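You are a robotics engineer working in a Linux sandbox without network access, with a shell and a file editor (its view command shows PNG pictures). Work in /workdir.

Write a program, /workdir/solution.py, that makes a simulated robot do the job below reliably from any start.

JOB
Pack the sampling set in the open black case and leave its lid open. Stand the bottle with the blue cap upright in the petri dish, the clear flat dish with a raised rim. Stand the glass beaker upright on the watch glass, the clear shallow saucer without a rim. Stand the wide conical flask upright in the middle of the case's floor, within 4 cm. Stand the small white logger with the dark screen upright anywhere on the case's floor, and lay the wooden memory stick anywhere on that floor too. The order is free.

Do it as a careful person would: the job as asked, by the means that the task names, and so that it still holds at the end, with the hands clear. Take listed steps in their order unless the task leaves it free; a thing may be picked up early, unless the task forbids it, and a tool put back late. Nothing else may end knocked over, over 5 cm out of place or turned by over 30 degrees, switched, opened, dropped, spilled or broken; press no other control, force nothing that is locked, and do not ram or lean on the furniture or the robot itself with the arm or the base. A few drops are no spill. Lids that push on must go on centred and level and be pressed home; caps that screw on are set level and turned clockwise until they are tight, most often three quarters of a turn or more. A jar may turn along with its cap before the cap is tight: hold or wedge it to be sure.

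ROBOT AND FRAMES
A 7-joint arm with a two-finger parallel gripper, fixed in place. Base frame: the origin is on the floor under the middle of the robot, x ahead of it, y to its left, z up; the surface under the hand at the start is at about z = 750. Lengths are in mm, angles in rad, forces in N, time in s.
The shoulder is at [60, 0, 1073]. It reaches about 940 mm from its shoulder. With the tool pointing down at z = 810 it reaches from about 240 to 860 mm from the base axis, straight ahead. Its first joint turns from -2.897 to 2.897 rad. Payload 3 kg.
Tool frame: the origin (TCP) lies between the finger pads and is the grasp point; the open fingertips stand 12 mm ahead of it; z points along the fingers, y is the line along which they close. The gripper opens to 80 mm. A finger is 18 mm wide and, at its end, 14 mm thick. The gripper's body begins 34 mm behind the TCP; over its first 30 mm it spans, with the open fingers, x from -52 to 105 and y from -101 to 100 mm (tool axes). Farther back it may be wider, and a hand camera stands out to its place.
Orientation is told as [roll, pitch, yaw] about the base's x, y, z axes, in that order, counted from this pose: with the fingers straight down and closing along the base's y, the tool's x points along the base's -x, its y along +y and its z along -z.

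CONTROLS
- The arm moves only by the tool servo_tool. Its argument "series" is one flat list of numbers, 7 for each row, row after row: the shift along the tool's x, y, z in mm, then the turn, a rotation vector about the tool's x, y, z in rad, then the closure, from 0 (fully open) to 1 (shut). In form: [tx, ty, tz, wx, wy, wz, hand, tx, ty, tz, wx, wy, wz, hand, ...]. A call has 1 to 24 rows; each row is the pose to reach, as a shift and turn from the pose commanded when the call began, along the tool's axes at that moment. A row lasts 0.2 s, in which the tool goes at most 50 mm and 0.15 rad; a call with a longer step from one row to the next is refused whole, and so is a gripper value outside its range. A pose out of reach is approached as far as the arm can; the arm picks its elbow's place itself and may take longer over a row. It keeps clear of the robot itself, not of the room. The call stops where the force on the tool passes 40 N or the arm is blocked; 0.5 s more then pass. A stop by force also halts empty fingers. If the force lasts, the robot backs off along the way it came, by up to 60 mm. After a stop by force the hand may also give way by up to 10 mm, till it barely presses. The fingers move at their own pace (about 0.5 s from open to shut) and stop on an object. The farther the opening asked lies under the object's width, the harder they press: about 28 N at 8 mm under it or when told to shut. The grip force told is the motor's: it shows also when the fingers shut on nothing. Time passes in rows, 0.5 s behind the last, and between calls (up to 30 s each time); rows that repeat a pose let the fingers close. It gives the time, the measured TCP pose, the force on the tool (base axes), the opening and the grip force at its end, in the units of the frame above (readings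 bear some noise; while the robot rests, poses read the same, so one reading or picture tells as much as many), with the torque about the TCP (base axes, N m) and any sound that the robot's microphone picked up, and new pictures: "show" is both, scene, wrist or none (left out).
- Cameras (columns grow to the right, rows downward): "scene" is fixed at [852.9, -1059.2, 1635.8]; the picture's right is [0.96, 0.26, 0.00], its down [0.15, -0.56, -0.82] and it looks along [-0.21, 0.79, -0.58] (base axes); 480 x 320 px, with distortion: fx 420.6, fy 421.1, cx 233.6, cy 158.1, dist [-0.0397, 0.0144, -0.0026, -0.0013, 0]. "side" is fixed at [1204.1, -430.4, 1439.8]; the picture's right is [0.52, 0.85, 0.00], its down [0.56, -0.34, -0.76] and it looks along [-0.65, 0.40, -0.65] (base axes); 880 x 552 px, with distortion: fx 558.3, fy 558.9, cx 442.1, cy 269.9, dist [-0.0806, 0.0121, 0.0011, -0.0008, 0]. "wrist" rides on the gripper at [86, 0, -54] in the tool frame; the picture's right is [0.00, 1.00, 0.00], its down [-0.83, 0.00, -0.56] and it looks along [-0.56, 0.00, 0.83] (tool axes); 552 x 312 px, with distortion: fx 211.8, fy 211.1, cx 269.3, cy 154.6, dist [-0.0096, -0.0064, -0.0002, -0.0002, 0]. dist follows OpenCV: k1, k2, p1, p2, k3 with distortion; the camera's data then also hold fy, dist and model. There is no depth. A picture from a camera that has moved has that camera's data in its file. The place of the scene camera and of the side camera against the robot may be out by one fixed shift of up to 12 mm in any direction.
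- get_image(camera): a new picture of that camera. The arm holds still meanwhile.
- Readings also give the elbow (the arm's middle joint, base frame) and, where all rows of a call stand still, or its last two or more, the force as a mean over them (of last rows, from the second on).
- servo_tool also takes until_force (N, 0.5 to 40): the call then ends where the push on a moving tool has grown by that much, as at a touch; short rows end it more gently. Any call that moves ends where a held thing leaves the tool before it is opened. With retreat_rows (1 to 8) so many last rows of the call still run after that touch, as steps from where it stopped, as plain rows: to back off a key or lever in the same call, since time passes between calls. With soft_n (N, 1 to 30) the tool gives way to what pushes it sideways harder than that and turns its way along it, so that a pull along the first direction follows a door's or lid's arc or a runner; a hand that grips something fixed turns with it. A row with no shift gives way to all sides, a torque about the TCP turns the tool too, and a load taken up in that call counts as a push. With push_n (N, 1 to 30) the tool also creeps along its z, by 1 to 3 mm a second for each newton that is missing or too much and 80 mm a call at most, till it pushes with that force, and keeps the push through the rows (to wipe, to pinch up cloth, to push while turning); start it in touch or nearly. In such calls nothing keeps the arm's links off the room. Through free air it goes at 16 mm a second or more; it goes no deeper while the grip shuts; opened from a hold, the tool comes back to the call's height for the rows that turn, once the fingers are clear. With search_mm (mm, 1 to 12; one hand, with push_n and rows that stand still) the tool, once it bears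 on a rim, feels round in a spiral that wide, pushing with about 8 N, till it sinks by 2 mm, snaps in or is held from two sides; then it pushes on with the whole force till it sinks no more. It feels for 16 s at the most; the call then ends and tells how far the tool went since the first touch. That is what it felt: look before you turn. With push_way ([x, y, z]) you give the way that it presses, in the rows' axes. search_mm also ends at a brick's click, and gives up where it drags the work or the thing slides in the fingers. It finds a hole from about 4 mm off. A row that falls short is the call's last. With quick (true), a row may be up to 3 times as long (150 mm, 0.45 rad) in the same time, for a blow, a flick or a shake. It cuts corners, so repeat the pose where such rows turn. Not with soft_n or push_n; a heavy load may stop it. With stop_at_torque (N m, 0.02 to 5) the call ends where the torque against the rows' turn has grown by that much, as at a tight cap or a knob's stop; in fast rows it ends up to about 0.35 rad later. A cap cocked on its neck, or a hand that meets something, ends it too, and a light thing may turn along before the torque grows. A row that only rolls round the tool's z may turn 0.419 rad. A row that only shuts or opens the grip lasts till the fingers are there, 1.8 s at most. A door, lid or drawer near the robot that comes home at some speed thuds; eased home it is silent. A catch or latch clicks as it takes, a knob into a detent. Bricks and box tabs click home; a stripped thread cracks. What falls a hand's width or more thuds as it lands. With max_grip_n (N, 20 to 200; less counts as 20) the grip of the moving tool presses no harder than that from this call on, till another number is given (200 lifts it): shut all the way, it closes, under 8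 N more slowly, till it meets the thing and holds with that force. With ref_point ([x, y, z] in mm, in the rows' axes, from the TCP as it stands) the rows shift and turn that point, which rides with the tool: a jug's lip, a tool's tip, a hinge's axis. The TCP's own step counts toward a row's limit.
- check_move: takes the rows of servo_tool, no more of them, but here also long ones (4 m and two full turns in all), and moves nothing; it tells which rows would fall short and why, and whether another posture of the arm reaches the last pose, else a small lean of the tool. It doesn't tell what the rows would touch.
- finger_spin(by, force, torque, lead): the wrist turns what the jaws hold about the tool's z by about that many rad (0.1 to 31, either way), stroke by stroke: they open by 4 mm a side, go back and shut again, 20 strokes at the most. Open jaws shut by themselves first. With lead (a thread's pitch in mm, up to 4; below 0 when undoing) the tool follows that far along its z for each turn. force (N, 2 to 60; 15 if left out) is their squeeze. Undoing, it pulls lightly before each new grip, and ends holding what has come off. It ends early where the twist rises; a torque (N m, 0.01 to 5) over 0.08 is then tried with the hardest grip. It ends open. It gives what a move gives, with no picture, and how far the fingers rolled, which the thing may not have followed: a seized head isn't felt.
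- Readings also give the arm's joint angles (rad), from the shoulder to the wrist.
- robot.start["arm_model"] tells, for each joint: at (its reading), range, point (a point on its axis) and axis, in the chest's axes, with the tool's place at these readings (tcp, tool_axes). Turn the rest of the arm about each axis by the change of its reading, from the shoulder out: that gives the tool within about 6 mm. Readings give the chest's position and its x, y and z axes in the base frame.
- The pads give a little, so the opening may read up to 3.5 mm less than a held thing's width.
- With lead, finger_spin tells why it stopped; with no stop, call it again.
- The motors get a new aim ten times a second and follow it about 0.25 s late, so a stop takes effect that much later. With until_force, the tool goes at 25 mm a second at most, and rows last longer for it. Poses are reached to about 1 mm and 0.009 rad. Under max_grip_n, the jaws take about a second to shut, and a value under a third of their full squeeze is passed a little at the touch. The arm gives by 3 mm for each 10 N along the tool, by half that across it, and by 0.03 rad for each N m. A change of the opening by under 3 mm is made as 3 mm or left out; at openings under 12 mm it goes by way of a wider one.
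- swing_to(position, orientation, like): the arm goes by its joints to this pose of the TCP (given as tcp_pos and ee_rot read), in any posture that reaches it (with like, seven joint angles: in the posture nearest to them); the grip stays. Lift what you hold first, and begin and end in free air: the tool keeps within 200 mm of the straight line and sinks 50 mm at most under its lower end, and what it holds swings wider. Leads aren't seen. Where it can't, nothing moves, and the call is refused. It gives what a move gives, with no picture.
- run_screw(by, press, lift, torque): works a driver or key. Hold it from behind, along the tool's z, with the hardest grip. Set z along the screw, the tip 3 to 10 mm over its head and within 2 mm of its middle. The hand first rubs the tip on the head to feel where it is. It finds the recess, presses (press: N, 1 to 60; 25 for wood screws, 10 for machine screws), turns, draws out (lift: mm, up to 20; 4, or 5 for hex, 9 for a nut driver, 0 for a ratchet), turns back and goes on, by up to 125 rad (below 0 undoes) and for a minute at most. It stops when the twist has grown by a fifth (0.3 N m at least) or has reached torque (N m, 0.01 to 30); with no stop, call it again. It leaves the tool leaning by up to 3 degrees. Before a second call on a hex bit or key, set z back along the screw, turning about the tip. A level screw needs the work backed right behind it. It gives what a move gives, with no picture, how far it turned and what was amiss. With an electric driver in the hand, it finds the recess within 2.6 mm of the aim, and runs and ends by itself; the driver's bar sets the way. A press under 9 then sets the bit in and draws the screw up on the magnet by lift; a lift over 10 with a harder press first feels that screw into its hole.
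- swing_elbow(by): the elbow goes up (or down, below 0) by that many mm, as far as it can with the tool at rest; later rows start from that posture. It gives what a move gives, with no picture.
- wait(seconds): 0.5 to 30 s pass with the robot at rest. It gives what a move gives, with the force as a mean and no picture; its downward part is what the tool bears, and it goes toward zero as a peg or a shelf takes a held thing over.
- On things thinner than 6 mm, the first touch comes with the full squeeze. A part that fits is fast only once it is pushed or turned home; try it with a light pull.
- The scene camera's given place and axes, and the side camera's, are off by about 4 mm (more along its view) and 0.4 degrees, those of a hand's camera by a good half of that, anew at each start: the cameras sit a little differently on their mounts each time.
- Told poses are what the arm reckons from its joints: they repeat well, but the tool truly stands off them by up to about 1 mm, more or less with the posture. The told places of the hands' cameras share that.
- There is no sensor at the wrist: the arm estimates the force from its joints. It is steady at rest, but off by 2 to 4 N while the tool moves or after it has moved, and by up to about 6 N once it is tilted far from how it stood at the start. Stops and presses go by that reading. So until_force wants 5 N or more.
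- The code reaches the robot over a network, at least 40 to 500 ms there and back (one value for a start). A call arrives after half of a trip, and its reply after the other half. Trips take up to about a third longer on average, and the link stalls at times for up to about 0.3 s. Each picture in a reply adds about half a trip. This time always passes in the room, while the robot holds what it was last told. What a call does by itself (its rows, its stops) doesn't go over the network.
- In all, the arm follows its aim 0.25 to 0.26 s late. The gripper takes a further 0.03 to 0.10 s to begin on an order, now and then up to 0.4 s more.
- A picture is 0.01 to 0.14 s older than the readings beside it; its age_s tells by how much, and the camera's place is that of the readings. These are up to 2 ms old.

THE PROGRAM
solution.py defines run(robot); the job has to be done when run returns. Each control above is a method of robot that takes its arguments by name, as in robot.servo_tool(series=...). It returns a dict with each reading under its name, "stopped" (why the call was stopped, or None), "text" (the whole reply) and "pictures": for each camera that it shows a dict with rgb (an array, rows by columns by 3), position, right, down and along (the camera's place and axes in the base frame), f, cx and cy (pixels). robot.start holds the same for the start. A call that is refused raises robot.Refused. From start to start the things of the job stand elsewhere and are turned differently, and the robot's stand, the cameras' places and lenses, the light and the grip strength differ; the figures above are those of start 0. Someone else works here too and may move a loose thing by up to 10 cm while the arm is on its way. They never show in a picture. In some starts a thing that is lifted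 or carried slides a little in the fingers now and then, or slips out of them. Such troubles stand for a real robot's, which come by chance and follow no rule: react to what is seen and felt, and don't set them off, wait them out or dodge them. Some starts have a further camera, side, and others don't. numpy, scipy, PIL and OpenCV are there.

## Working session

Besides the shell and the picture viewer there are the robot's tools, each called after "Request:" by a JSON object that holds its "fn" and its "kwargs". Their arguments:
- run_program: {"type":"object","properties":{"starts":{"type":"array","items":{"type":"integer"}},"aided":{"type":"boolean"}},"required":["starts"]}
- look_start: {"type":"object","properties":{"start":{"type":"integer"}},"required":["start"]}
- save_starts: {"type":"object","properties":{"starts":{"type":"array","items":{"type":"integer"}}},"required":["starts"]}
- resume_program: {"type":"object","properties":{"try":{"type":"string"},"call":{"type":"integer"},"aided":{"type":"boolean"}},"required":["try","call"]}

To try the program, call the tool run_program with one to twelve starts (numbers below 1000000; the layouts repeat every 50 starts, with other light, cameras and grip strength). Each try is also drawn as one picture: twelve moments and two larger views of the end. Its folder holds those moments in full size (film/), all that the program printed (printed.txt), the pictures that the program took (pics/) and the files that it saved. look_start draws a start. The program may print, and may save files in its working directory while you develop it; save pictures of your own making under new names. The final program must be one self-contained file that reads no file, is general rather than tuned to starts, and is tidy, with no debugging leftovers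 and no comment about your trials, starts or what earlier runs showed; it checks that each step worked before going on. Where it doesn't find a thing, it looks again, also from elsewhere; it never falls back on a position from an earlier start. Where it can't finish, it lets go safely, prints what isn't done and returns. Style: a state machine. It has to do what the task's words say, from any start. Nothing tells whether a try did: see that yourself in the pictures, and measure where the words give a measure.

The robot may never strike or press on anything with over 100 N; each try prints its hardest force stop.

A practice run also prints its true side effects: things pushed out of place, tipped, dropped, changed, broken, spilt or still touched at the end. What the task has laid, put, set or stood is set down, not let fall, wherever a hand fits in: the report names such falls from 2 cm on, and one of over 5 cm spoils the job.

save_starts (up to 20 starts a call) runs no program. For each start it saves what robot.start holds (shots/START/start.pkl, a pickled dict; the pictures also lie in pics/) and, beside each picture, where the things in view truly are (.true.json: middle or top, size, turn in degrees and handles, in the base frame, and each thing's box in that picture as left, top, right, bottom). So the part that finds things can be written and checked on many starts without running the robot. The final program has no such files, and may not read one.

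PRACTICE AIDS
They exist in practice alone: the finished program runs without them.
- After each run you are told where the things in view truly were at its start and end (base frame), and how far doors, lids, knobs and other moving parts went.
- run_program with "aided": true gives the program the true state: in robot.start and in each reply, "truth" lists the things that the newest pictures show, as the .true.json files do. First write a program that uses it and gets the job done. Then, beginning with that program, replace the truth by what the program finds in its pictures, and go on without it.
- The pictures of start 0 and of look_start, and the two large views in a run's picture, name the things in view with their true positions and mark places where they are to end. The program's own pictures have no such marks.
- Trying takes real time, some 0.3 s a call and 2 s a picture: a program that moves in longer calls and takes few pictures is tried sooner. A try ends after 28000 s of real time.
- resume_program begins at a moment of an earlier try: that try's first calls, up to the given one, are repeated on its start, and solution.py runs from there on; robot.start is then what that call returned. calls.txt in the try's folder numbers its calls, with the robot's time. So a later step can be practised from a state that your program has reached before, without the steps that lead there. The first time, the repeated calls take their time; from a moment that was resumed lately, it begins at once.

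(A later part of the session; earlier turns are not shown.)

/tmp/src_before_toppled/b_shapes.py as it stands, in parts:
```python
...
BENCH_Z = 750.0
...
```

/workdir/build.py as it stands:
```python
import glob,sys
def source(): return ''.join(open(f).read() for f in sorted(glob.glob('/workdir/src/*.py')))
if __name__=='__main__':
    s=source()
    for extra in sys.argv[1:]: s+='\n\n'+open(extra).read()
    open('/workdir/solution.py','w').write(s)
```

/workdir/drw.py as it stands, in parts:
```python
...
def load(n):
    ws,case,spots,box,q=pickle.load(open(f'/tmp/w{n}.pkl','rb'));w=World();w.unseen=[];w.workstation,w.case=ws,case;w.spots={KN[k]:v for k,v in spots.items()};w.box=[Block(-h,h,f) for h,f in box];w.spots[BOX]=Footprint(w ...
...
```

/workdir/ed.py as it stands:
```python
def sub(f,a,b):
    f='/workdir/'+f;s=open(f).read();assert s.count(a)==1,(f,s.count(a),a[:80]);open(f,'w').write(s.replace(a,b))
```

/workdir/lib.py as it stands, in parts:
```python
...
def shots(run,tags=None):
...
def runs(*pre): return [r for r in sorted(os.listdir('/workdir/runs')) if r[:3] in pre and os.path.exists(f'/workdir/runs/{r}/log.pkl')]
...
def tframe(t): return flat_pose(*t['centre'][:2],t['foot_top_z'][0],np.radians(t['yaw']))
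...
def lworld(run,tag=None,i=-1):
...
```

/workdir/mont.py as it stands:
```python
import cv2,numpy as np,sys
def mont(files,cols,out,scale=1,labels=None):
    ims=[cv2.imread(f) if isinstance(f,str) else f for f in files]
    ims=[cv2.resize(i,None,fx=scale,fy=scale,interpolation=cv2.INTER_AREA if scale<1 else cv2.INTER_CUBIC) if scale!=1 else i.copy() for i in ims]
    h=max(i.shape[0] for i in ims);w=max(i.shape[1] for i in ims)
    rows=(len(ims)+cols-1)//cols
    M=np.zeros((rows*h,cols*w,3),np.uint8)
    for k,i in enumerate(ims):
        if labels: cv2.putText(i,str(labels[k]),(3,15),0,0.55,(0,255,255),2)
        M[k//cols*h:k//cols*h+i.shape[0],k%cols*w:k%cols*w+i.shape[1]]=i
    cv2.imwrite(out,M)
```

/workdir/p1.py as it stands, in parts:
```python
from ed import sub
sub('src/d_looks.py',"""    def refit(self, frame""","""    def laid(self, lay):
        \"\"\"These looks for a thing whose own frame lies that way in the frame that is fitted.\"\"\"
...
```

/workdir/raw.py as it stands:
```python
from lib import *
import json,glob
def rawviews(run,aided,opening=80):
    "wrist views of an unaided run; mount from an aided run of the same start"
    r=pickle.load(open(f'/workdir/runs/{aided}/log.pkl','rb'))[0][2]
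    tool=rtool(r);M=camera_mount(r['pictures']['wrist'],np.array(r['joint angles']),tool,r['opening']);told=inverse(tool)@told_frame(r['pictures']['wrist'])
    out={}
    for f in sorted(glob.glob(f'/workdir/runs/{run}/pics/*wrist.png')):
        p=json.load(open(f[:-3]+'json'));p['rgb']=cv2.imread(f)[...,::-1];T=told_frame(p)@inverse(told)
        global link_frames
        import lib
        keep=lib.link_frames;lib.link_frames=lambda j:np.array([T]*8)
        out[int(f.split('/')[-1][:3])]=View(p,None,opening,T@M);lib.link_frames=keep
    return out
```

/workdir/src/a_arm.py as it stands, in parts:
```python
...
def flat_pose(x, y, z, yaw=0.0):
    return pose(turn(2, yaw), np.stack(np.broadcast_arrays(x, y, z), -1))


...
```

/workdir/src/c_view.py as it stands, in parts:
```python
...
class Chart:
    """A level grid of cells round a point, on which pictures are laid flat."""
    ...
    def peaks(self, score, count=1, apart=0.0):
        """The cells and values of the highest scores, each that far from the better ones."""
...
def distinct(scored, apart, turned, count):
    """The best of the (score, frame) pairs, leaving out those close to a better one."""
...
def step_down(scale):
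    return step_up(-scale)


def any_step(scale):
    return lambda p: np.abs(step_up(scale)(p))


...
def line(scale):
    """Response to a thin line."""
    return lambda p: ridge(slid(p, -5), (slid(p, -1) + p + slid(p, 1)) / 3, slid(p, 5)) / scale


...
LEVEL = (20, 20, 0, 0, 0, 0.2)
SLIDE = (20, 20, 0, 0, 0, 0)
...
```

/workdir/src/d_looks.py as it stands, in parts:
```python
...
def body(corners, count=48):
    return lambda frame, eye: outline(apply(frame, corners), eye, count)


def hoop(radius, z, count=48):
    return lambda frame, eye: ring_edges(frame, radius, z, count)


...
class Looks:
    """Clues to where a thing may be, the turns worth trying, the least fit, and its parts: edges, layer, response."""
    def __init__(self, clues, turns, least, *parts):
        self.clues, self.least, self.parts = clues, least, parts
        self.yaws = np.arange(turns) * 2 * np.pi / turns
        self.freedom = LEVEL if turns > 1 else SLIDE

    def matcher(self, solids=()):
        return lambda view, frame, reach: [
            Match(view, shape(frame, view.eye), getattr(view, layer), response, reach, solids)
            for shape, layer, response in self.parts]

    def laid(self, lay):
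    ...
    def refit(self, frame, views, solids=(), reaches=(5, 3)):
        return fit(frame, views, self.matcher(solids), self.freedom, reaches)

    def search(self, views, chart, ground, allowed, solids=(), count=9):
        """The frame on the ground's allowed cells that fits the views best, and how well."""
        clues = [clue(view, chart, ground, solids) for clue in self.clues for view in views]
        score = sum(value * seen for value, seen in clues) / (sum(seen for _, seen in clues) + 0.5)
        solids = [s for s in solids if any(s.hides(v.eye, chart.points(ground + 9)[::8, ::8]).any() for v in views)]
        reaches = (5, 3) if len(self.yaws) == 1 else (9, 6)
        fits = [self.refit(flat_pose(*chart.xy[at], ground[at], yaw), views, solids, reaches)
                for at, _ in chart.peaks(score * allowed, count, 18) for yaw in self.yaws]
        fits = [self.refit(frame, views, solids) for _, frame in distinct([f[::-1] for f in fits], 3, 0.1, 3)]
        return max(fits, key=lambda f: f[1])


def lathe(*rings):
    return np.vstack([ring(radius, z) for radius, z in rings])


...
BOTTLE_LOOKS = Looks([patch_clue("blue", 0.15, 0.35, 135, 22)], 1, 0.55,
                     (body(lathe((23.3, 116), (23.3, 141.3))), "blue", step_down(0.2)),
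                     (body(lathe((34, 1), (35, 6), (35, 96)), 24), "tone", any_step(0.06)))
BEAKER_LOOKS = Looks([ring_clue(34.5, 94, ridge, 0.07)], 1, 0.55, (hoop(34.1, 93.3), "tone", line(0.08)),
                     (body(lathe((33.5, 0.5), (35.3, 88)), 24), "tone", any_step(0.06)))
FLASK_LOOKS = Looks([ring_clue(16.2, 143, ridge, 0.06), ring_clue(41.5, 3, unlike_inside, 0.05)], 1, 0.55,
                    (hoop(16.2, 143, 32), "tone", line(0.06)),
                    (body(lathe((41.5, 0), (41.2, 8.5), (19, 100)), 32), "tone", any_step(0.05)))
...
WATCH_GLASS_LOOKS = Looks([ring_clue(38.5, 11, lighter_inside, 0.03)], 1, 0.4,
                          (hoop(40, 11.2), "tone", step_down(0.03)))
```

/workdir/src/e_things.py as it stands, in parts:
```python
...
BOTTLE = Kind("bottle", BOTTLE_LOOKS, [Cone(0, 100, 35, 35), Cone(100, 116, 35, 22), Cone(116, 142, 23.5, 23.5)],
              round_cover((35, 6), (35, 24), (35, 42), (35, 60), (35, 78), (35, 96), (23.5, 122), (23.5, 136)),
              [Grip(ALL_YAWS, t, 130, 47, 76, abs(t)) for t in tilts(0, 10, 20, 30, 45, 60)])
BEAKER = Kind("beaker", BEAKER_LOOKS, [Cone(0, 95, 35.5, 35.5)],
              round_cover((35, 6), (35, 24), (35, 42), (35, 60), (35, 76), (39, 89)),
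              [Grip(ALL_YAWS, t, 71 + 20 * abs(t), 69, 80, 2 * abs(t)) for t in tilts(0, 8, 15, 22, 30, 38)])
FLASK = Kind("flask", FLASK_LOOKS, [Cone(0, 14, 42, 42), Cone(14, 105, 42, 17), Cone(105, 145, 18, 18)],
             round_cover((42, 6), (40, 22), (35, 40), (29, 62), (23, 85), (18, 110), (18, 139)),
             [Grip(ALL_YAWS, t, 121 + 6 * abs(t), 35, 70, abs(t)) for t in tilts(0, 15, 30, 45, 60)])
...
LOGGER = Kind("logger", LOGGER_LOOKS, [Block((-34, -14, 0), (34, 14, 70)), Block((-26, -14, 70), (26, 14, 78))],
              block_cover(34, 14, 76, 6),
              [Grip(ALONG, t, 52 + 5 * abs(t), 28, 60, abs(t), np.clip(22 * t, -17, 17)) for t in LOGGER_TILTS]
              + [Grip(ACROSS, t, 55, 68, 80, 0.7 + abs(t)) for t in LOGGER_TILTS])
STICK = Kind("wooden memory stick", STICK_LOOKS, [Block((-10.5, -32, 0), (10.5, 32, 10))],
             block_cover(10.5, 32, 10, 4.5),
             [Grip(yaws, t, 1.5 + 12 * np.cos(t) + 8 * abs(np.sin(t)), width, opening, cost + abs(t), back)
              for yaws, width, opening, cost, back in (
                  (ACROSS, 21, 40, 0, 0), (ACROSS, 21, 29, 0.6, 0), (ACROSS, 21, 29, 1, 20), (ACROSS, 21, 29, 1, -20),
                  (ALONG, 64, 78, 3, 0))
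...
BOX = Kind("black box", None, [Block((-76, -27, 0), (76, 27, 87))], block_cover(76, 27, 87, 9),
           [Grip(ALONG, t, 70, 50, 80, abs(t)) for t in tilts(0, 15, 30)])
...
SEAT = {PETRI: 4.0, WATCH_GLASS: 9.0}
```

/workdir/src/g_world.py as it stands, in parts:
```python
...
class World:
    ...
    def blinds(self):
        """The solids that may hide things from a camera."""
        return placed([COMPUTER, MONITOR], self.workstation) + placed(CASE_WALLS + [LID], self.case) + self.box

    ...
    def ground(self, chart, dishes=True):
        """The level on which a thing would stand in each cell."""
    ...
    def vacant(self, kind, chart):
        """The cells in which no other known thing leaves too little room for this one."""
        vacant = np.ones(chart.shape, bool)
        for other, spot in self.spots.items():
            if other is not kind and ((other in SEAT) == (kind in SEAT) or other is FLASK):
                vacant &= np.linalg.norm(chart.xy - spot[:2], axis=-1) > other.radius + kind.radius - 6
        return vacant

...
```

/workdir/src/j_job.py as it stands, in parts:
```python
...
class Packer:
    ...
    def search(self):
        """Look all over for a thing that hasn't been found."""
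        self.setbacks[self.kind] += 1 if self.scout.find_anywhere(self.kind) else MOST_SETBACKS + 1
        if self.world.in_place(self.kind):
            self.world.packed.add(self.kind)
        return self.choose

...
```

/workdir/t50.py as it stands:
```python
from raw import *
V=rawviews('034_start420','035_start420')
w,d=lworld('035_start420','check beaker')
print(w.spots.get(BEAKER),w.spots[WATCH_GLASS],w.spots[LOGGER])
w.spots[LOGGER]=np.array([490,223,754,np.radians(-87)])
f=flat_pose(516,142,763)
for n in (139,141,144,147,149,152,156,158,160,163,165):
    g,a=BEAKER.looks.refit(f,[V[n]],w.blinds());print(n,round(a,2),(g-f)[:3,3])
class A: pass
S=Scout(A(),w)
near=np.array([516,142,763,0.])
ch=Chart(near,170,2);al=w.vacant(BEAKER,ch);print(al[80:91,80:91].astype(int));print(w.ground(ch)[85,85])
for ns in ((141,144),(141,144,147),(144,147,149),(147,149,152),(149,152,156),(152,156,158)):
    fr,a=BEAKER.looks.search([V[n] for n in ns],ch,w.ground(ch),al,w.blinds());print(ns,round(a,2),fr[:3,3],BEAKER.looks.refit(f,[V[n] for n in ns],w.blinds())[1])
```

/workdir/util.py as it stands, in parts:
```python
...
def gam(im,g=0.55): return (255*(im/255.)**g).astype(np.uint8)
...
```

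View /workdir/v/a.png

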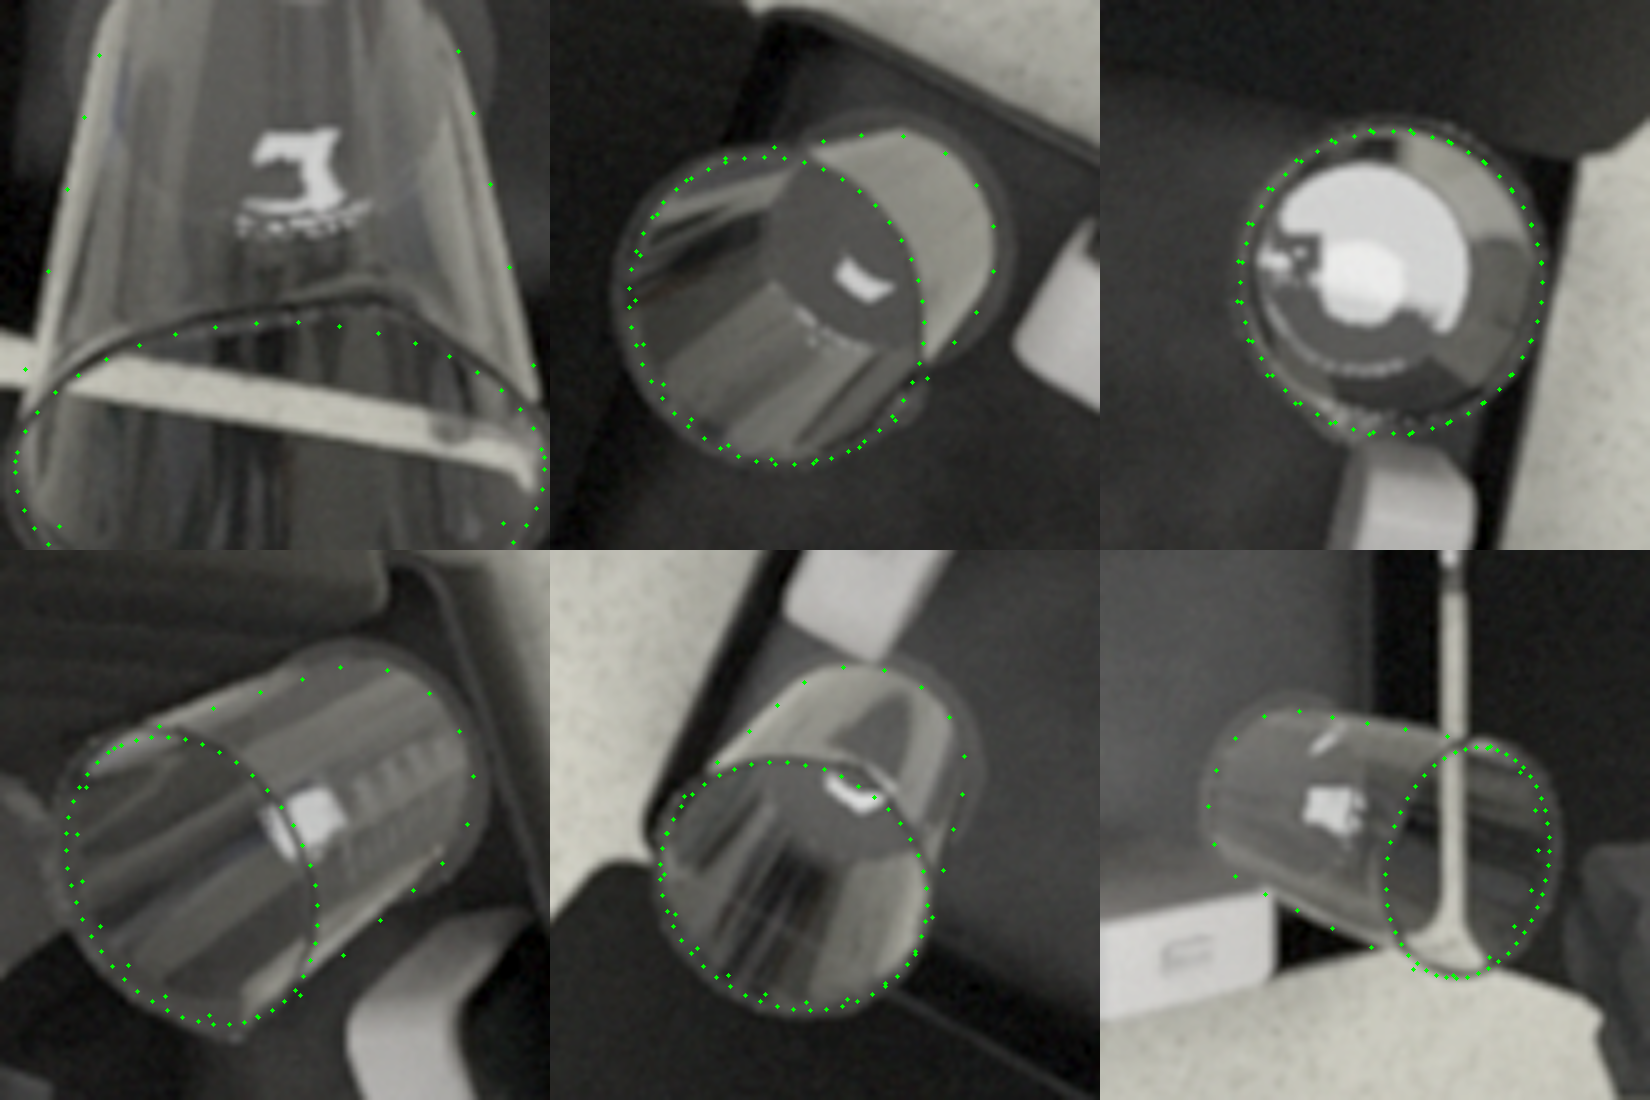

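```bash
cd /workdir && cat > t51.py <<'E'
from lib import *
import multiprocessing as mp
TN={'water bottle':BOTTLE,'lab beaker':BEAKER,'conical flask':FLASK,'room logger':LOGGER,'wooden memory stick':STICK}
def L(k,*parts): return Looks(k.looks.clues,1,.55,*parts)
bs=lathe((33.5,.5),(35.3,88),(35.5,95))
fs=lathe((41.5,0),(41.2,8.5),(19,100))
G={'lab beaker':{'old':BEAKER.looks,'down':L(BEAKER,(body(bs,60),'tone',step_down(.05))),'any':L(BEAKER,(body(bs,60),'tone',any_step(.05))),'down8':L(BEAKER,(body(bs,60),'tone',step_down(.08)))},
   'conical flask':{'old':FLASK.looks,'down':L(FLASK,(hoop(16.2,143,16),'tone',line(.06)),(body(fs,48),'tone',step_down(.05)))},
   'water bottle':{'old':BOTTLE.looks}}
def one(run):
    try: S=shots(run);w,d=lworld(run,'review',0)
    except Exception as e: return
    R=[s for s in S if s['tag'].startswith('review') and s['n']>=d['n']][:2]
    if len(R)<2: return
    V=[s['view'] for s in R];out={}
    for n,g in G.items():
        t=R[-1]['all'][n];k=TN[n];f=tframe(t)
        if k not in w.packed or t['tilt']>5: continue
        ch=Chart(f[:2,3],170,2);gr=w.ground(ch);al=w.vacant(k,ch)&(gr>BENCH_Z);far=np.linalg.norm(ch.xy-f[:2,3],axis=-1)>30
        for m,l in g.items():
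            a,x=l.search(V,ch,gr,al,w.blinds());b,y=l.search(V,ch,gr,al&far,w.blinds())
            out[n,m]=(x,np.linalg.norm((a-f)[:2,3]),y if np.linalg.norm((b-f)[:2,3])>12 else 0,min(l.refit(f,[v],w.blinds())[1] for v in V))
    return out
if __name__=='__main__':
    cv2.setNumThreads(1)
    O=[o for o in mp.Pool(2).map(one,runs('029','030','031','032','035')) if o]
    for n,g in G.items():
        for m in g:
            A=np.array([o[n,m] for o in O if (n,m) in o]);print(n,m,len(A),'true',np.percentile(A[:,0],[0,5,25,50,100]),'err',np.percentile(A[:,1],[50,90,100]),'false',np.percentile(A[:,2],[50,90,100]),'single',np.percentile(A[:,3],[0,10,50]))
E
OMP_NUM_THREADS=1 timeout 570 python t51.py
```

```text
lab beaker old 43 true [0.32 0.4  0.43 0.48 0.61] err [  1.64   3.96 173.02] false [0.27 0.34 0.42] single [0.33 0.35 0.42]
lab beaker down 43 true [0.25 0.5  0.54 0.58 0.7 ] err [  2.96   5.3  100.93] false [0.33 0.39 0.41] single [0.44 0.49 0.57]
lab beaker any 43 true [0.43 0.6  0.66 0.69 0.81] err [  2.27   4.58 134.62] false [0.42 0.45 0.49] single [0.49 0.55 0.61]
lab beaker down8 43 true [0.22 0.48 0.53 0.56 0.69] err [  3.03   5.21 133.12] false [0.3  0.36 0.4 ] single [0.44 0.49 0.56]
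conical flask old 43 true [0.53 0.53 0.57 0.6  0.7 ] err [1.21 2.11 3.21] false [0.31 0.36 0.4 ] single [0.44 0.48 0.54]
conical flask down 43 true [0.55 0.6  0.64 0.66 0.75] err [1.22 2.12 2.94] false [0.25 0.28 0.3 ] single [0.47 0.52 0.59]
water bottle old 42 true [0.42 0.46 0.54 0.58 0.7 ] err [1.6  2.64 4.24] false [0.17 0.19 0.2 ] single [0.28 0.39 0.47]
```

```bash
cd /workdir && cat > t52.py <<'E'
from lib import *
import multiprocessing as mp
TN={'water bottle':BOTTLE,'lab beaker':BEAKER,'conical flask':FLASK,'room logger':LOGGER,'wooden memory stick':STICK}
def L(k,*parts): return Looks(k.looks.clues,1,.55,*parts)
bs=lathe((33.5,.5),(35.3,88),(35.5,95));b2=lathe((33.5,.5),(35.5,88),(36.2,94));b3=lathe((33.5,.5),(35.3,93))
fs=lathe((41.5,0),(41.2,8.5),(19,100))
G={'lab beaker':{'any':L(BEAKER,(body(bs,60),'tone',any_step(.05))),'any2':L(BEAKER,(body(b2,60),'tone',any_step(.05))),'any3':L(BEAKER,(body(b3,60),'tone',any_step(.05))),
     'mix':L(BEAKER,(hoop(34.1,93.3,24),'tone',line(.04)),(body(bs,60),'tone',any_step(.05))),'hoop':L(BEAKER,(hoop(35.5,94.5,36),'tone',any_step(.04)),(body(lathe((33.5,.5),(35.3,88)),36),'tone',any_step(.05)))},
   'conical flask':{'old':FLASK.looks},
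   'water bottle':{'old':BOTTLE.looks}}
def one(run):
    try: S=shots(run);w,d=lworld(run,'review',0)
    except Exception as e: return
    R=[s for s in S if s['tag'].startswith('review') and s['n']>=d['n']][:2]
    if len(R)<2: return
    E=[s['view'] for s in S if s['tag'].startswith('inspect_case')][-4:]
    w0=copy(w);w0.spots={k:v for k,v in w.spots.items() if k in SEAT or k is BOX}
    V=[s['view'] for s in R];out={}
    for n,g in G.items():
        t=R[-1]['all'][n];k=TN[n];f=tframe(t)
        if k not in w.packed or t['tilt']>5: continue
        ch=Chart(w.case[:2,3],190,2);gr=w.ground(ch);ins=(gr>BENCH_Z)&(gr<BENCH_Z+20);al=w.vacant(k,ch)&ins;far=np.linalg.norm(ch.xy-f[:2,3],axis=-1)>30
        for m,l in g.items():
            a,x=l.search(V,ch,gr,al,w.blinds());b,y=l.search(V,ch,gr,al&far,w.blinds())
            z=max(l.search(v,ch,gr,w0.vacant(k,ch)&ins,w.blinds())[1] for v in (E[:2],E[2:]))
            out[n,m]=(x,np.linalg.norm((a-f)[:2,3]),y if np.linalg.norm((b-f)[:2,3])>12 else 0,z)
    return out
if __name__=='__main__':
    cv2.setNumThreads(1)
    O=[o for o in mp.Pool(2).map(one,runs('029','030','031','032','035')) if o]
    for n,g in G.items():
        for m in g:
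            A=np.array([o[n,m] for o in O if (n,m) in o]);print(n,m,len(A),'true',np.percentile(A[:,0],[0,5,25,50,100]),'err',np.percentile(A[:,1],[50,90,95]),'false',np.percentile(A[:,2],[50,90,100]),'empty',np.percentile(A[:,3],[50,90,100]))
E
OMP_NUM_THREADS=1 timeout 578 python t52.py
```

```text
lab beaker any 43 true [0.56 0.61 0.67 0.69 0.82] err [2.19 3.77 4.02] false [0.42 0.47 0.5 ] empty [0.37 0.45 0.49]
lab beaker any2 43 true [0.58 0.61 0.65 0.69 0.78] err [2.22 3.87 4.2 ] false [0.4  0.47 0.53] empty [0.36 0.45 0.51]
lab beaker any3 43 true [0.46 0.56 0.62 0.66 0.78] err [2.41 4.22 5.14] false [0.41 0.47 0.54] empty [0.39 0.43 0.48]
lab beaker mix 43 true [0.51 0.55 0.62 0.66 0.76] err [1.88 3.28 3.52] false [0.35 0.39 0.42] empty [0.32 0.39 0.52]
lab beaker hoop 43 true [0.56 0.57 0.61 0.64 0.71] err [2.11 3.27 3.67] false [0.38 0.43 0.48] empty [0.39 0.47 0.48]
conical flask old 43 true [0.53 0.54 0.57 0.6  0.7 ] err [1.25 2.1  2.36] false [0.32 0.36 0.43] empty [0.32 0.4  0.48]
water bottle old 42 true [0.4  0.45 0.54 0.58 0.7 ] err [1.51 2.69 3.43] false [0.17 0.2  0.2 ] empty [0.08 0.15 0.24]
```

```bash
cd /workdir && python - <<'E'
from ed import sub
f='src/d_looks.py'
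sub(f,'''        self.freedom = LEVEL if turns > 1 else SLIDE
''','''        self.freedom = LEVEL if turns > 1 else SLIDE
        self.in_case = self

    def set_in_case(self, least, *parts):
        """Give another least fit, and other parts if any, for the thing as it shows against the black case."""
        self.in_case = Looks([], len(self.yaws), least, *(parts or self.parts))
''')
sub(f,'''        reaches = (5, 3) if len(self.yaws) == 1 else (9, 6)
        fits = [self.refit(flat_pose(*chart.xy[at], ground[at], yaw), views, solids, reaches)
                for at, _ in chart.peaks(score * allowed, count, 18) for yaw in self.yaws]
        fits = [self.refit(frame, views, solids) for _, frame in distinct([f[::-1] for f in fits], 3, 0.1, 3)]
''','''
        def refitted(frame, reaches):
            looks = self.in_case if 1 < frame[2, 3] - BENCH_Z < 20 else self
            frame, agreed = looks.refit(frame, views, solids, reaches)
            return frame, agreed + self.least - looks.least

        fits = [refitted(flat_pose(*chart.xy[at], ground[at], yaw), (5, 3) if len(self.yaws) == 1 else (9, 6))
                for at, _ in chart.peaks(score * allowed, count, 18) for yaw in self.yaws]
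        fits = [refitted(frame, (5, 3)) for _, frame in distinct([f[::-1] for f in fits], 3, 0.1, 3)]
''')
sub(f,'''                          (hoop(40, 11.2), "tone", step_down(0.03)))
''','''                          (hoop(40, 11.2), "tone", step_down(0.03)))
BOTTLE_LOOKS.set_in_case(0.38)
BEAKER_LOOKS.set_in_case(0.56, (body(lathe((33.5, 0.5), (35.3, 88), (35.5, 95)), 60), "tone", any_step(0.05)))
FLASK_LOOKS.set_in_case(0.51)
''')
E
python t50.py | tail -6; awk '/^approach beaker/,/^aim beaker/' runs/035_start417/log.txt | cut -c1-170; sed -n 150,330p src/g_world.py
```

```text
(141, 144) 0.74 [516.46 140.   763.  ] 0.2333208936323481
(141, 144, 147) 0.67 [516.06 140.41 763.  ] 0.2977912008732661
(144, 147, 149) 0.64 [516.27 140.19 763.  ] 0.30584328958405504
(147, 149, 152) 0.56 [514.63 141.31 763.  ] 0.3360448812254528
(149, 152, 156) 0.65 [514.91 140.86 763.  ] 0.2749531613086081
(152, 156, 158) 0.6 [514.18 141.65 763.  ] 0.3034745354136033
approach beaker
    87 servo 151 [350.8, 289.3, 918.0] [0.1, -1.2, 1.8] 79.9 0.0  
    88 swing 153 [293.1, 359.1, 988.2] [0.5, 1.9, -0.6] 79.9 0.1  
    89 swing 155 [352.0, 238.3, 972.8] [-0.5, 1.0, 0.6] 79.9 0.0  
    90 swing 157 [336.2, 220.0, 887.8] [-0.4, 0.3, 1.2] 79.9 0.0  
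    91 pic [350.0, 250.0, 797.0] [750.0, 845.0] -162.0 0
  confirm beaker True 0.30 shift 0.1 single e[-0.4 -0.4] z0 now e[-0.3 -0.5] z0 spout 2
    92 servo 159 [342.3, 235.0, 859.1] [-0.8, -0.5, 1.2] 79.9 0.1  
    93 pic [350.0, 250.0, 797.0] [750.0, 845.0] -162.0 0
  shows beaker True 0.25 shift 1.6
grasp beaker
    94 servo 161 [349.3, 249.6, 831.4] [1.1, -0.9, 0.9] 79.9 0.0  
    95 servo 162 [349.3, 249.4, 831.4] [1.0, -0.9, 0.8] 68.4 34.6  
    96 servo 164 [349.3, 249.4, 831.4] [1.1, -0.9, 0.9] 68.6 21.7  
    97 servo 165 [349.6, 249.5, 856.8] [-0.7, 2.1, -2.8] 68.6 21.4  
try_hold beaker
    98 pic [350.0, 250.0, 823.0] [775.0, 870.0] -162.0 0
  slide [-0. -0.  0.] true [0.3 0.5 0. ] 0
hoist beaker
    99 servo 169 [349.4, 249.5, 946.4] [-1.0, 1.1, -2.3] 68.6 21.0  
carry beaker
    100 swing 170 [349.5, 249.3, 1006.5] [-0.3, 1.1, -2.0] 68.6 22.0  
    101 swing 172 [362.6, 395.4, 1120.4] [0.8, 0.6, -1.5] 68.6 21.4  
    102 swing 174 [494.8, 267.7, 1201.7] [0.4, 2.1, -1.3] 68.2 20.3  
    103 swing 176 [586.9, 238.9, 1086.5] [0.6, 1.6, 0.3] 68.2 20.8  
    104 swing 177 [586.8, 238.2, 917.2] [2.8, 1.0, -1.1] 68.2 20.8  
aim beaker

def place_ways(world, kind, held, opening):
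    """Paths that lower a thing held by that stance onto a berth and back off, their costs and the thing's spots."""
    points, cost = world.berths(kind)
    pairs = grid(np.arange(len(points)), ALL_YAWS - held[3] + yaw_of(world.case))
    index = pairs[:, 0].astype(int)
    spots, cost = np.column_stack([points[index], pairs[:, 1]]), cost[index]
    dish = None if kind in world.returning & world.fallen else DISH_FOR.get(kind)
    space = Space(world.solids(without=[kind, dish]), opening)
    beside = above(space.solids, FLOOR_LEVEL)
    others = beside if dish else beside + world.kept_free(kind)
    gap = clearance(apply(spot_frame(spots), kind.cover[:, :3]), kind.cover[:, 3], others)
    cost = cost + (2.5 * crowding(gap + MOST_NUDGE, 0) if dish else crowding(gap, 1))
    stances = stance_at(spots, held)
    keep = best_of(cost, 900)
    cost[keep] += crowding(Space(beside, opening).hand_gap(stances[keep]), 2)
    cost[keep] += wariness(world.clutter, stances[keep], opening) + wariness(world.bumps, stances[keep], opening)
    keep = keep[best_of(cost[keep], 900 if kind in world.returning else 300)]
    keep = keep[best_of(cost[keep] + space.posture_cost(stances[keep]), 40)]
    spots, stances, cost = spots[keep], stances[keep], cost[keep]
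    aside = np.zeros((len(spots), 3))
    if dish:
        inward = unit((world.case[:3, 3] - spots[:, :3]) * (1, 1, 0))
        aside = np.vstack([aside - 14 * world.case[:3, 1], 18 * inward, aside])
        spots, stances = np.tile(spots, (3, 1)), np.tile(stances, (3, 1))
        cost = np.concatenate([cost, cost + 1, cost + 2])
    down = straight(shifted(stances, 90 * UP + aside * 4 / 3), shifted(stances, 54 * UP + aside * 2 / 3),
                    shifted(stances, 18 * UP), stances, count=2)
    paths = np.concatenate([down, straight(stances, backed_off(stances, APPROACH), count=4)], 1)
    gap = Space(beside, opening, kind, held).hand_gap(down)
    blocked = (gap.min(1) < np.minimum(2, gap[:, -1] - 3)) | (space.hand_gap(paths).min(1) < 0)
    cost += np.where(blocked, np.inf, 0.4 * np.maximum(-gap, 0).sum(1))
    keep = best_of(cost, 40)
    return paths[keep], cost[keep], spots[keep]


GRIP_STEP, SET_STEP = 4, 5

# A grip, its stance in the thing's frame, the swings that lead to it, and the stances of a short shift if it is one.
Move = namedtuple("Move", "grip held swings shift")


def plan_hoist(world, kind, move, joints):
    """The stance up to which a held thing can rise straight, as far as the level at which it travels."""
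    stance, space = stance_of(tool_pose(joints)), Space(world.solids(without=[kind]), move.grip.width, kind, move.held)
    rises = np.linspace(0, max(SAFE_LEVEL - stance[2] + move.held[2], 0), 11)
    paths = shifted(stance, np.minimum.outer(rises, rises)[..., None] * UP)
    gaps, costs = space.hand_gap(paths).min(1), space.follow(joints, paths)[1]
    free = (gaps >= min(gaps[0] - 1, 12)) & (costs <= costs[0] + 0.4) & np.isfinite(costs)
    return paths[np.flatnonzero(free).max(initial=0), -1]


def plan_placing(world, kind, held, grip, joints):
    """The swings that carry a held thing over its berth, the path from there and the thing's spot; or None."""
    paths, costs, spots = place_ways(world, kind, held, grip.opening)
    space = Space(world.solids(without=[kind]), grip.width, kind, held)
    if tool_pose(joints)[2, :3] @ space.upright < 0.9:
        space.upright = None
    index, postures, costs = space.entries(paths, costs, SET_STEP)
    route = space.route(joints, postures, costs)
    return route and (route[0], paths[index[route[1]]], spots[index[route[1]]])


def plan_picking(world, kind, joints, opening):
    """The move that fetches the thing by the best grip by which it can then be packed; or None."""
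    space, options, ranked = Space(world.solids(without=[kind]), opening), [], []
    for grip in TOPPLED[kind].grips if kind in world.toppled else kind.grips:
        paths, cost = pick_ways(world, kind, grip)
        keep = best_of(cost, 24)
        total = cost[keep] + space.posture_cost(paths[keep, GRIP_STEP])
        if np.isfinite(total).any():
            keep = keep[best_of(total, 14)]
            options.append((total.min(), grip, grip.stances[keep], paths[keep], cost[keep]))
    for least, grip, stances, paths, cost in sorted(options, key=lambda o: o[0]):
        if len(ranked) >= 4 and least + 1.2 > min(r[0] for r in ranked):
            break
        ways, placing, _ = place_ways(world, kind, stances[0], grip.opening)
        placing = space.entries(ways[:8], placing[:8], SET_STEP)[2]
        index, postures, cost = space.entries(paths, cost, GRIP_STEP)
        if len(placing) and len(cost):
            ranked.append((cost.min() + placing.min(), grip, stances[index], paths[index], postures, cost))
    for _, grip, stances, paths, postures, cost in sorted(ranked, key=lambda r: r[0])[:6]:
        route = Space(world.solids(), max(opening, grip.opening)).route(joints, postures, cost)
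        if route:
            swings, k = route
            if plan_placing(world, kind, stances[k], grip, space.follow(postures[k], paths[k, None])[0][0]):
                return Move(grip, stances[k], swings, None)
    return None


def plan_look(world, joints, mount, target, eye):
    """The swings that aim the hand's camera at the target from near the eye; or None."""
    space = Space(world.solids(), FULL_OPENING)
    offsets = np.random.default_rng(0).normal(0, 40, (25, 3)) * np.append(0, np.linspace(0.3, 1.6, 24))[:, None]
    eyes, costs = eye + offsets, np.linalg.norm(offsets, axis=1) / 67
    for solid in world.blinds():
        costs = costs + np.where(solid.hides(target, eyes), np.inf, 0)
    keep = best_of(costs, 25)
    along = target - eyes[keep]
    bearing, dip = np.arctan2(along[:, 1], along[:, 0]), np.arctan2(np.hypot(along[:, 0], along[:, 1]), along[:, 2])
    rolls = ALL_YAWS[::2]
    cameras = pose((turn(2, bearing) @ turn(1, dip))[:, None] @ turn(2, rolls), eyes[keep, None]).reshape(-1, 4, 4)
    tools = cameras @ inverse(mount)
    costs = np.repeat(costs[keep], len(rolls)) + crowding(space.tool_gap(tools), 22) + 0.5 * (1 + tools[:, 2, 2])
    keep = best_of(costs, 300)
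    postures, reached = natural_joints(tools[keep])
    costs = np.where(reached & (space.gap(postures) > 15), costs[keep] + space.arm_cost(postures), np.inf)
    keep = best_of(costs + 0.3 * np.abs((postures - joints) / LONGEST_SWING).max(1), 30)
    route = space.route(joints, postures[keep], costs[keep])
    return route and route[0]
```

```bash
cd /workdir && cat src/f_plan.py
```

```text
# ---------------------------------------------------------------- planning moves

TRUNK = [Cone(-400, 130, 105, 105, pose(at=SHOULDER)), Block((-260, -190, 0), (190, 190, 745))]
HAND_CORNERS = np.vstack([balls(grid([0], [-76, 76], [-98, -60]), 30), PALM_BALLS[-3:-2]])
ARM_SLACK = 8.0
SAFE_LEVEL = BENCH_Z + 175
POSTURE_SEEDS = np.vstack([grid([0, 0.6, -0.6, 1.2, -1.2], [1]), grid([0, 0.7, -0.7], [-1])])
LONGEST_SWING = np.array([1.0, 0.9, 1.0, 0.9, 1.4, 1.2, 2.0])


def straight(*stances, count=5):
    """Evenly spaced stances along the lines through the given ones, without the first."""
    share = np.linspace(0, 1, count + 1)[1:, None]
    return np.concatenate([a[..., None, :] + share * (b - a)[..., None, :]
                           for a, b in zip(stances, stances[1:])], -2)


def crowding(gap, least):
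    """The cost of coming that close to something; below the least gap it is endless."""
    return np.where(gap < least, np.inf, 10 / np.maximum(gap + 2, 1))


def best_of(costs, count):
    order = np.argsort(costs)[:count]
    return order[np.isfinite(costs[order])]


class Space:
    """The room as it stands for a hand with some opening, and with a thing held by some stance."""

    def __init__(self, solids, opening, kind=None, held=None):
        self.solids, self.cover, self.upright = list(solids), hand_balls(opening), None
        if kind is not None:
            thing = inverse(stance_pose(held))
            self.cover = np.vstack([self.cover, balls(apply(thing, kind.cover[:, :3]), kind.cover[:, 3])])
            self.upright = thing[:3, 2]

    def tool_gap(self, tools):
        return clearance(apply(tools, self.cover[:, :3]), self.cover[:, 3], self.solids + TRUNK)

    def hand_gap(self, stances):
        return self.tool_gap(stance_pose(stances))

    def arm_gap(self, frames):
        """How far the arm stays from the room and from its own hand."""
        corners = apply(inverse(frames[..., 4, :, :]) @ frames[..., 7, :, :], HAND_CORNERS[:, :3])
        forearm = ARM_BALLS[4]
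        apart = np.linalg.norm(corners[..., None, :] - forearm[:, :3], axis=-1) - HAND_CORNERS[:, 3:] - forearm[:, 3]
        room = clearance(*arm_balls(frames), self.solids, 40 + ARM_SLACK) - ARM_SLACK
        return np.minimum(room, apart.min((-1, -2)) + 10)

    def gap(self, joints):
        frames = link_frames(joints)
        return np.minimum(self.arm_gap(frames), self.tool_gap(frames[..., 7, :, :]))

    def arm_cost(self, joints):
        """The cost of postures, for nearness to the room, to the joints' limits and to a straight or flipped wrist."""
        slack = np.minimum(joints - JOINT_LOW, JOINT_HIGH - joints).min(-1)
        return (crowding(self.arm_gap(link_frames(joints)), 2) + 0.04 / (slack + 0.03)
                + 0.03 / (np.abs(joints[..., 5]) + 0.02) + 0.5 * (joints[..., 5] < 0) + 0.1 * np.abs(joints[..., 2]))

    def posture_cost(self, stances):
        """The cost of the most natural posture that reaches each stance; endless if there is none."""
        cost = np.full(len(stances), np.inf)
        goals = stance_pose(stances)
        near = np.linalg.norm(goals[:, :3, 3] - 207 * goals[:, :3, 2] - SHOULDER, axis=1) < 805
        for seed in POSTURE_SEEDS:
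            todo = np.flatnonzero(near & np.isinf(cost))
            if len(todo):
                joints, reached = natural_joints(goals[todo], *seed)
                cost[todo[reached]] = self.arm_cost(joints[reached])
        return cost

    def follow(self, joints, paths):
        """The postures in which the arm ends these paths of stances, and the worst cost on the way."""
        joints = np.array(np.broadcast_to(joints, (len(paths), 7)))
        cost = np.zeros(len(paths))
        for k in range(paths.shape[1]):
            alive = np.flatnonzero(np.isfinite(cost))
            if len(alive):
                after, reached = solve_joints(stance_pose(paths[alive, k]), joints[alive], 8)
                smooth = np.abs(after - joints[alive]).max(1) < 0.4
                joints[alive] = after
                cost[alive] = np.where(reached & smooth, np.maximum(cost[alive], self.arm_cost(after)), np.inf)
        return joints, cost

    def entries(self, paths, costs, tightest=0):
        """Postures from which the arm can follow the paths: each one's path, joints and cost."""
        index = np.tile(np.arange(len(paths)), len(POSTURE_SEEDS))
        seeds = np.repeat(POSTURE_SEEDS, len(paths), 0)
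        joints, reached = natural_joints(stance_pose(paths[index, tightest]), *seeds.T)
        index, joints = index[reached], joints[reached]
        first, before = self.follow(joints, paths[index, tightest::-1])
        after = self.follow(joints, paths[index, tightest:])[1]
        cost = costs[index] + np.maximum(before, after)
        keep = best_of(cost, 40)
        return index[keep], first[keep], cost[keep]

    def righted(self, tools):
        """The tool poses, turned as little as it takes to hold any load upright."""
        if self.upright is None:
            return tools
        lean = tools[:, :3, :3] @ self.upright
        axis = np.cross(lean, UP)
        axis *= (np.arccos(np.clip(lean[:, 2], -1, 1)) / (np.linalg.norm(axis, axis=1) + 1e-9))[:, None]
        return pose(from_rotvec(axis) @ tools[:, :3, :3], tools[:, :3, 3])

    def stations(self, joints, goals, count, spread, random):
        """Free postures strewn about the ways from the joints to the goals, any load upright."""
        share = np.clip(random.uniform(-0.25, 1.25, (count, 1)), 0, 1)
        seeds = joints + share * (goals[random.integers(len(goals), size=count)] - joints)
        size = spread * random.uniform(0.1, 1, (count, 1))
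        seeds = np.clip(seeds + size * random.normal(0, 0.15, (count, 7)) * LONGEST_SWING, JOINT_LOW, JOINT_HIGH)
        tools = tool_pose(seeds)
        inward = (tools[:, :3, 3] - SHOULDER) * (1, 1, 0) * random.uniform(-0.1, 0.3, (count, 1))
        shift = random.normal(0, 50, (count, 3)) + random.uniform(0, 280, (count, 1)) * UP - inward
        ends = np.tile(np.vstack([joints, goals]), (3, 1))
        rises = np.repeat([60, 110, 170], len(ends) // 3)[:, None] * UP
        tools = np.vstack([moved(tools, size * shift), moved(tool_pose(ends), rises)])
        found = solve_joints(self.righted(tools), np.vstack([seeds, ends]), 8)[0]
        for _ in range(3):
            found = solve_joints(self.righted(tool_pose(found)), found, 2)[0]
        tools = tool_pose(found)
        return found[(np.abs(self.righted(tools) - tools).max((1, 2)) < 0.03) & (self.gap(found) > 20)]

    def swing_cost(self, a, b, gap_a, gap_b):
        """The cost of going by the joints from postures a to b, whose own gaps are given."""
        share = np.linspace(0, 1, 17)[1:-1, None]
        frames = link_frames(a[:, None] + share * (b - a)[:, None])
        tools, ends = frames[..., 7, :, :], tool_pose(np.stack([a, b], 1))[..., :3, 3]
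        gap = np.minimum(self.arm_gap(frames), self.tool_gap(tools))
        away = np.linalg.norm(tools[..., None, :3, 3] - ends[:, None], axis=-1)
        least = np.minimum(18, (np.stack([gap_a, gap_b], 1)[:, None] - 2 + 0.1 * away).min(-1))
        bad = (ends[..., 2].min(1) - tools[..., 2, 3].min(1) > 35) | (away.sum(-1).max(1) > away[:, 0].sum(-1) + 90)
        if self.upright is not None:
            bad |= (tools[..., 2, :3] @ self.upright).min(1) < np.cos(0.17)
        return np.where(bad, np.inf, 3 * (crowding(gap, least) - crowding(40, 0)).mean(1))

    def skimming(self, nodes):
        """For each pair of postures, the cost of travelling low over the bench between them."""
        tools = tool_pose(nodes)
        low = SAFE_LEVEL - (apply(tools, self.cover[:, :3])[..., 2] - self.cover[:, 3]).min(1)
        shares = np.linspace(0.1, 0.9, 5)[:, None, None]
        depth = np.maximum(shares * low[:, None] + (1 - shares) * low, 0).mean(0)
        return depth * np.linalg.norm(tools[:, None, :2, 3] - tools[:, :2, 3], axis=-1) / 4000

    def route(self, joints, goals, costs):
        """The postures through which the arm swings to the most worthwhile goal, and its index; or None."""
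        random = np.random.default_rng(0)
        for count, spread in ((130, 1.0), (260, 1.6), (500, 2.0), (900, 1.4)) if len(goals) else ():
            likely = goals[best_of(costs + 0.4 * np.abs((goals - joints) / LONGEST_SWING).max(1), int(8 * spread))]
            way = self.search(np.vstack([joints, goals, self.stations(joints, likely, count, spread, random)]), costs)
            if way:
                return way
        return None

    def search(self, nodes, costs):
        """The cheapest way from the first node to one of those behind it that have costs, trying few swings."""
        gaps, goals = self.gap(nodes), np.arange(len(costs)) + 1
        apart = np.abs((nodes[:, None] - nodes) / LONGEST_SWING)
        hoped = np.where(apart.max(-1) < 1, 0.12 + 0.25 * np.linalg.norm(apart, axis=-1) ** 1.5, np.inf)
        hoped += self.skimming(nodes)
        tried, found = np.isinf(hoped) | np.eye(len(nodes), dtype=bool), None
        for batch in (15, 30, 60, 120, 200, 300, 400, 500, 600, 700, 800):
            before = dijkstra(hoped, indices=0)
            after = (dijkstra(hoped, indices=goals) + costs[:, None]).min(0)
            if np.isinf(after[0]) or (found and found[0] < after[0] + 0.1 + batch / 250):
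                break
            through = np.where(tried, np.inf, before[:, None] + hoped + after)
            i, j = np.unravel_index(best_of(through.ravel(), batch), through.shape)
            if len(i):
                hoped[i, j] = hoped[j, i] = hoped[i, j] + self.swing_cost(nodes[i], nodes[j], gaps[i], gaps[j])
                tried[i, j] = tried[j, i] = True
            length, previous = dijkstra(np.where(tried, hoped, np.inf), indices=0, return_predecessors=True)
            for goal in best_of(length[goals] + costs, 1):
                way = [goals[goal]]
                while previous[way[0]] > 0:
                    way.insert(0, previous[way[0]])
                found = length[goals[goal]] + costs[goal], nodes[way], goal
        return found and found[1:]
```

```bash
cd /workdir; python - <<'E'
import glob,json
from mont import mont
from util import gam
import cv2
F=sorted(glob.glob('runs/034_start417/pics/*wrist.png'))
G=[l.split()[0] for l in open('runs/034_start417/calls.txt') if 'get_image' in l]
i=G.index('113')+1
print([json.load(open(f[:-3]+'json'))['position'] for f in F[i-2:i+4]])
H=sorted(glob.glob('runs/034_start417/film/*'));print(H)
mont([gam(cv2.imread(f),.8) for f in F[i-2:i+4]]+[cv2.resize(cv2.imread(h),(552,312)) for h in H[2:5]],3,'v/a.png',1,[f.split('/')[-1][:3] for f in F[i-2:i+4]]+[h.split('/')[-1] for h in H[2:5]])
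E
```

```text
[[293.3, 125.9, 892.6], [300.5, 141.8, 863.9], [307.7, 155.8, 861.0], [251.6, 263.4, 1051.0], [334.5, 149.6, 1051.6], [367.1, 259.2, 1081.4]]
['runs/034_start417/film/00_0s.png', 'runs/034_start417/film/01_43s.png', 'runs/034_start417/film/02_82s.png', 'runs/034_start417/film/03_117s.png', 'runs/034_start417/film/04_164s.png', 'runs/034_start417/film/05_236s.png', 'runs/034_start417/film/06_333s.png', 'runs/034_start417/film/07_464s.png', 'runs/034_start417/film/08_646s.png', 'runs/034_start417/film/09_761s.png', 'runs/034_start417/film/10_898s.png', 'runs/034_start417/film/11_998s.png']
```

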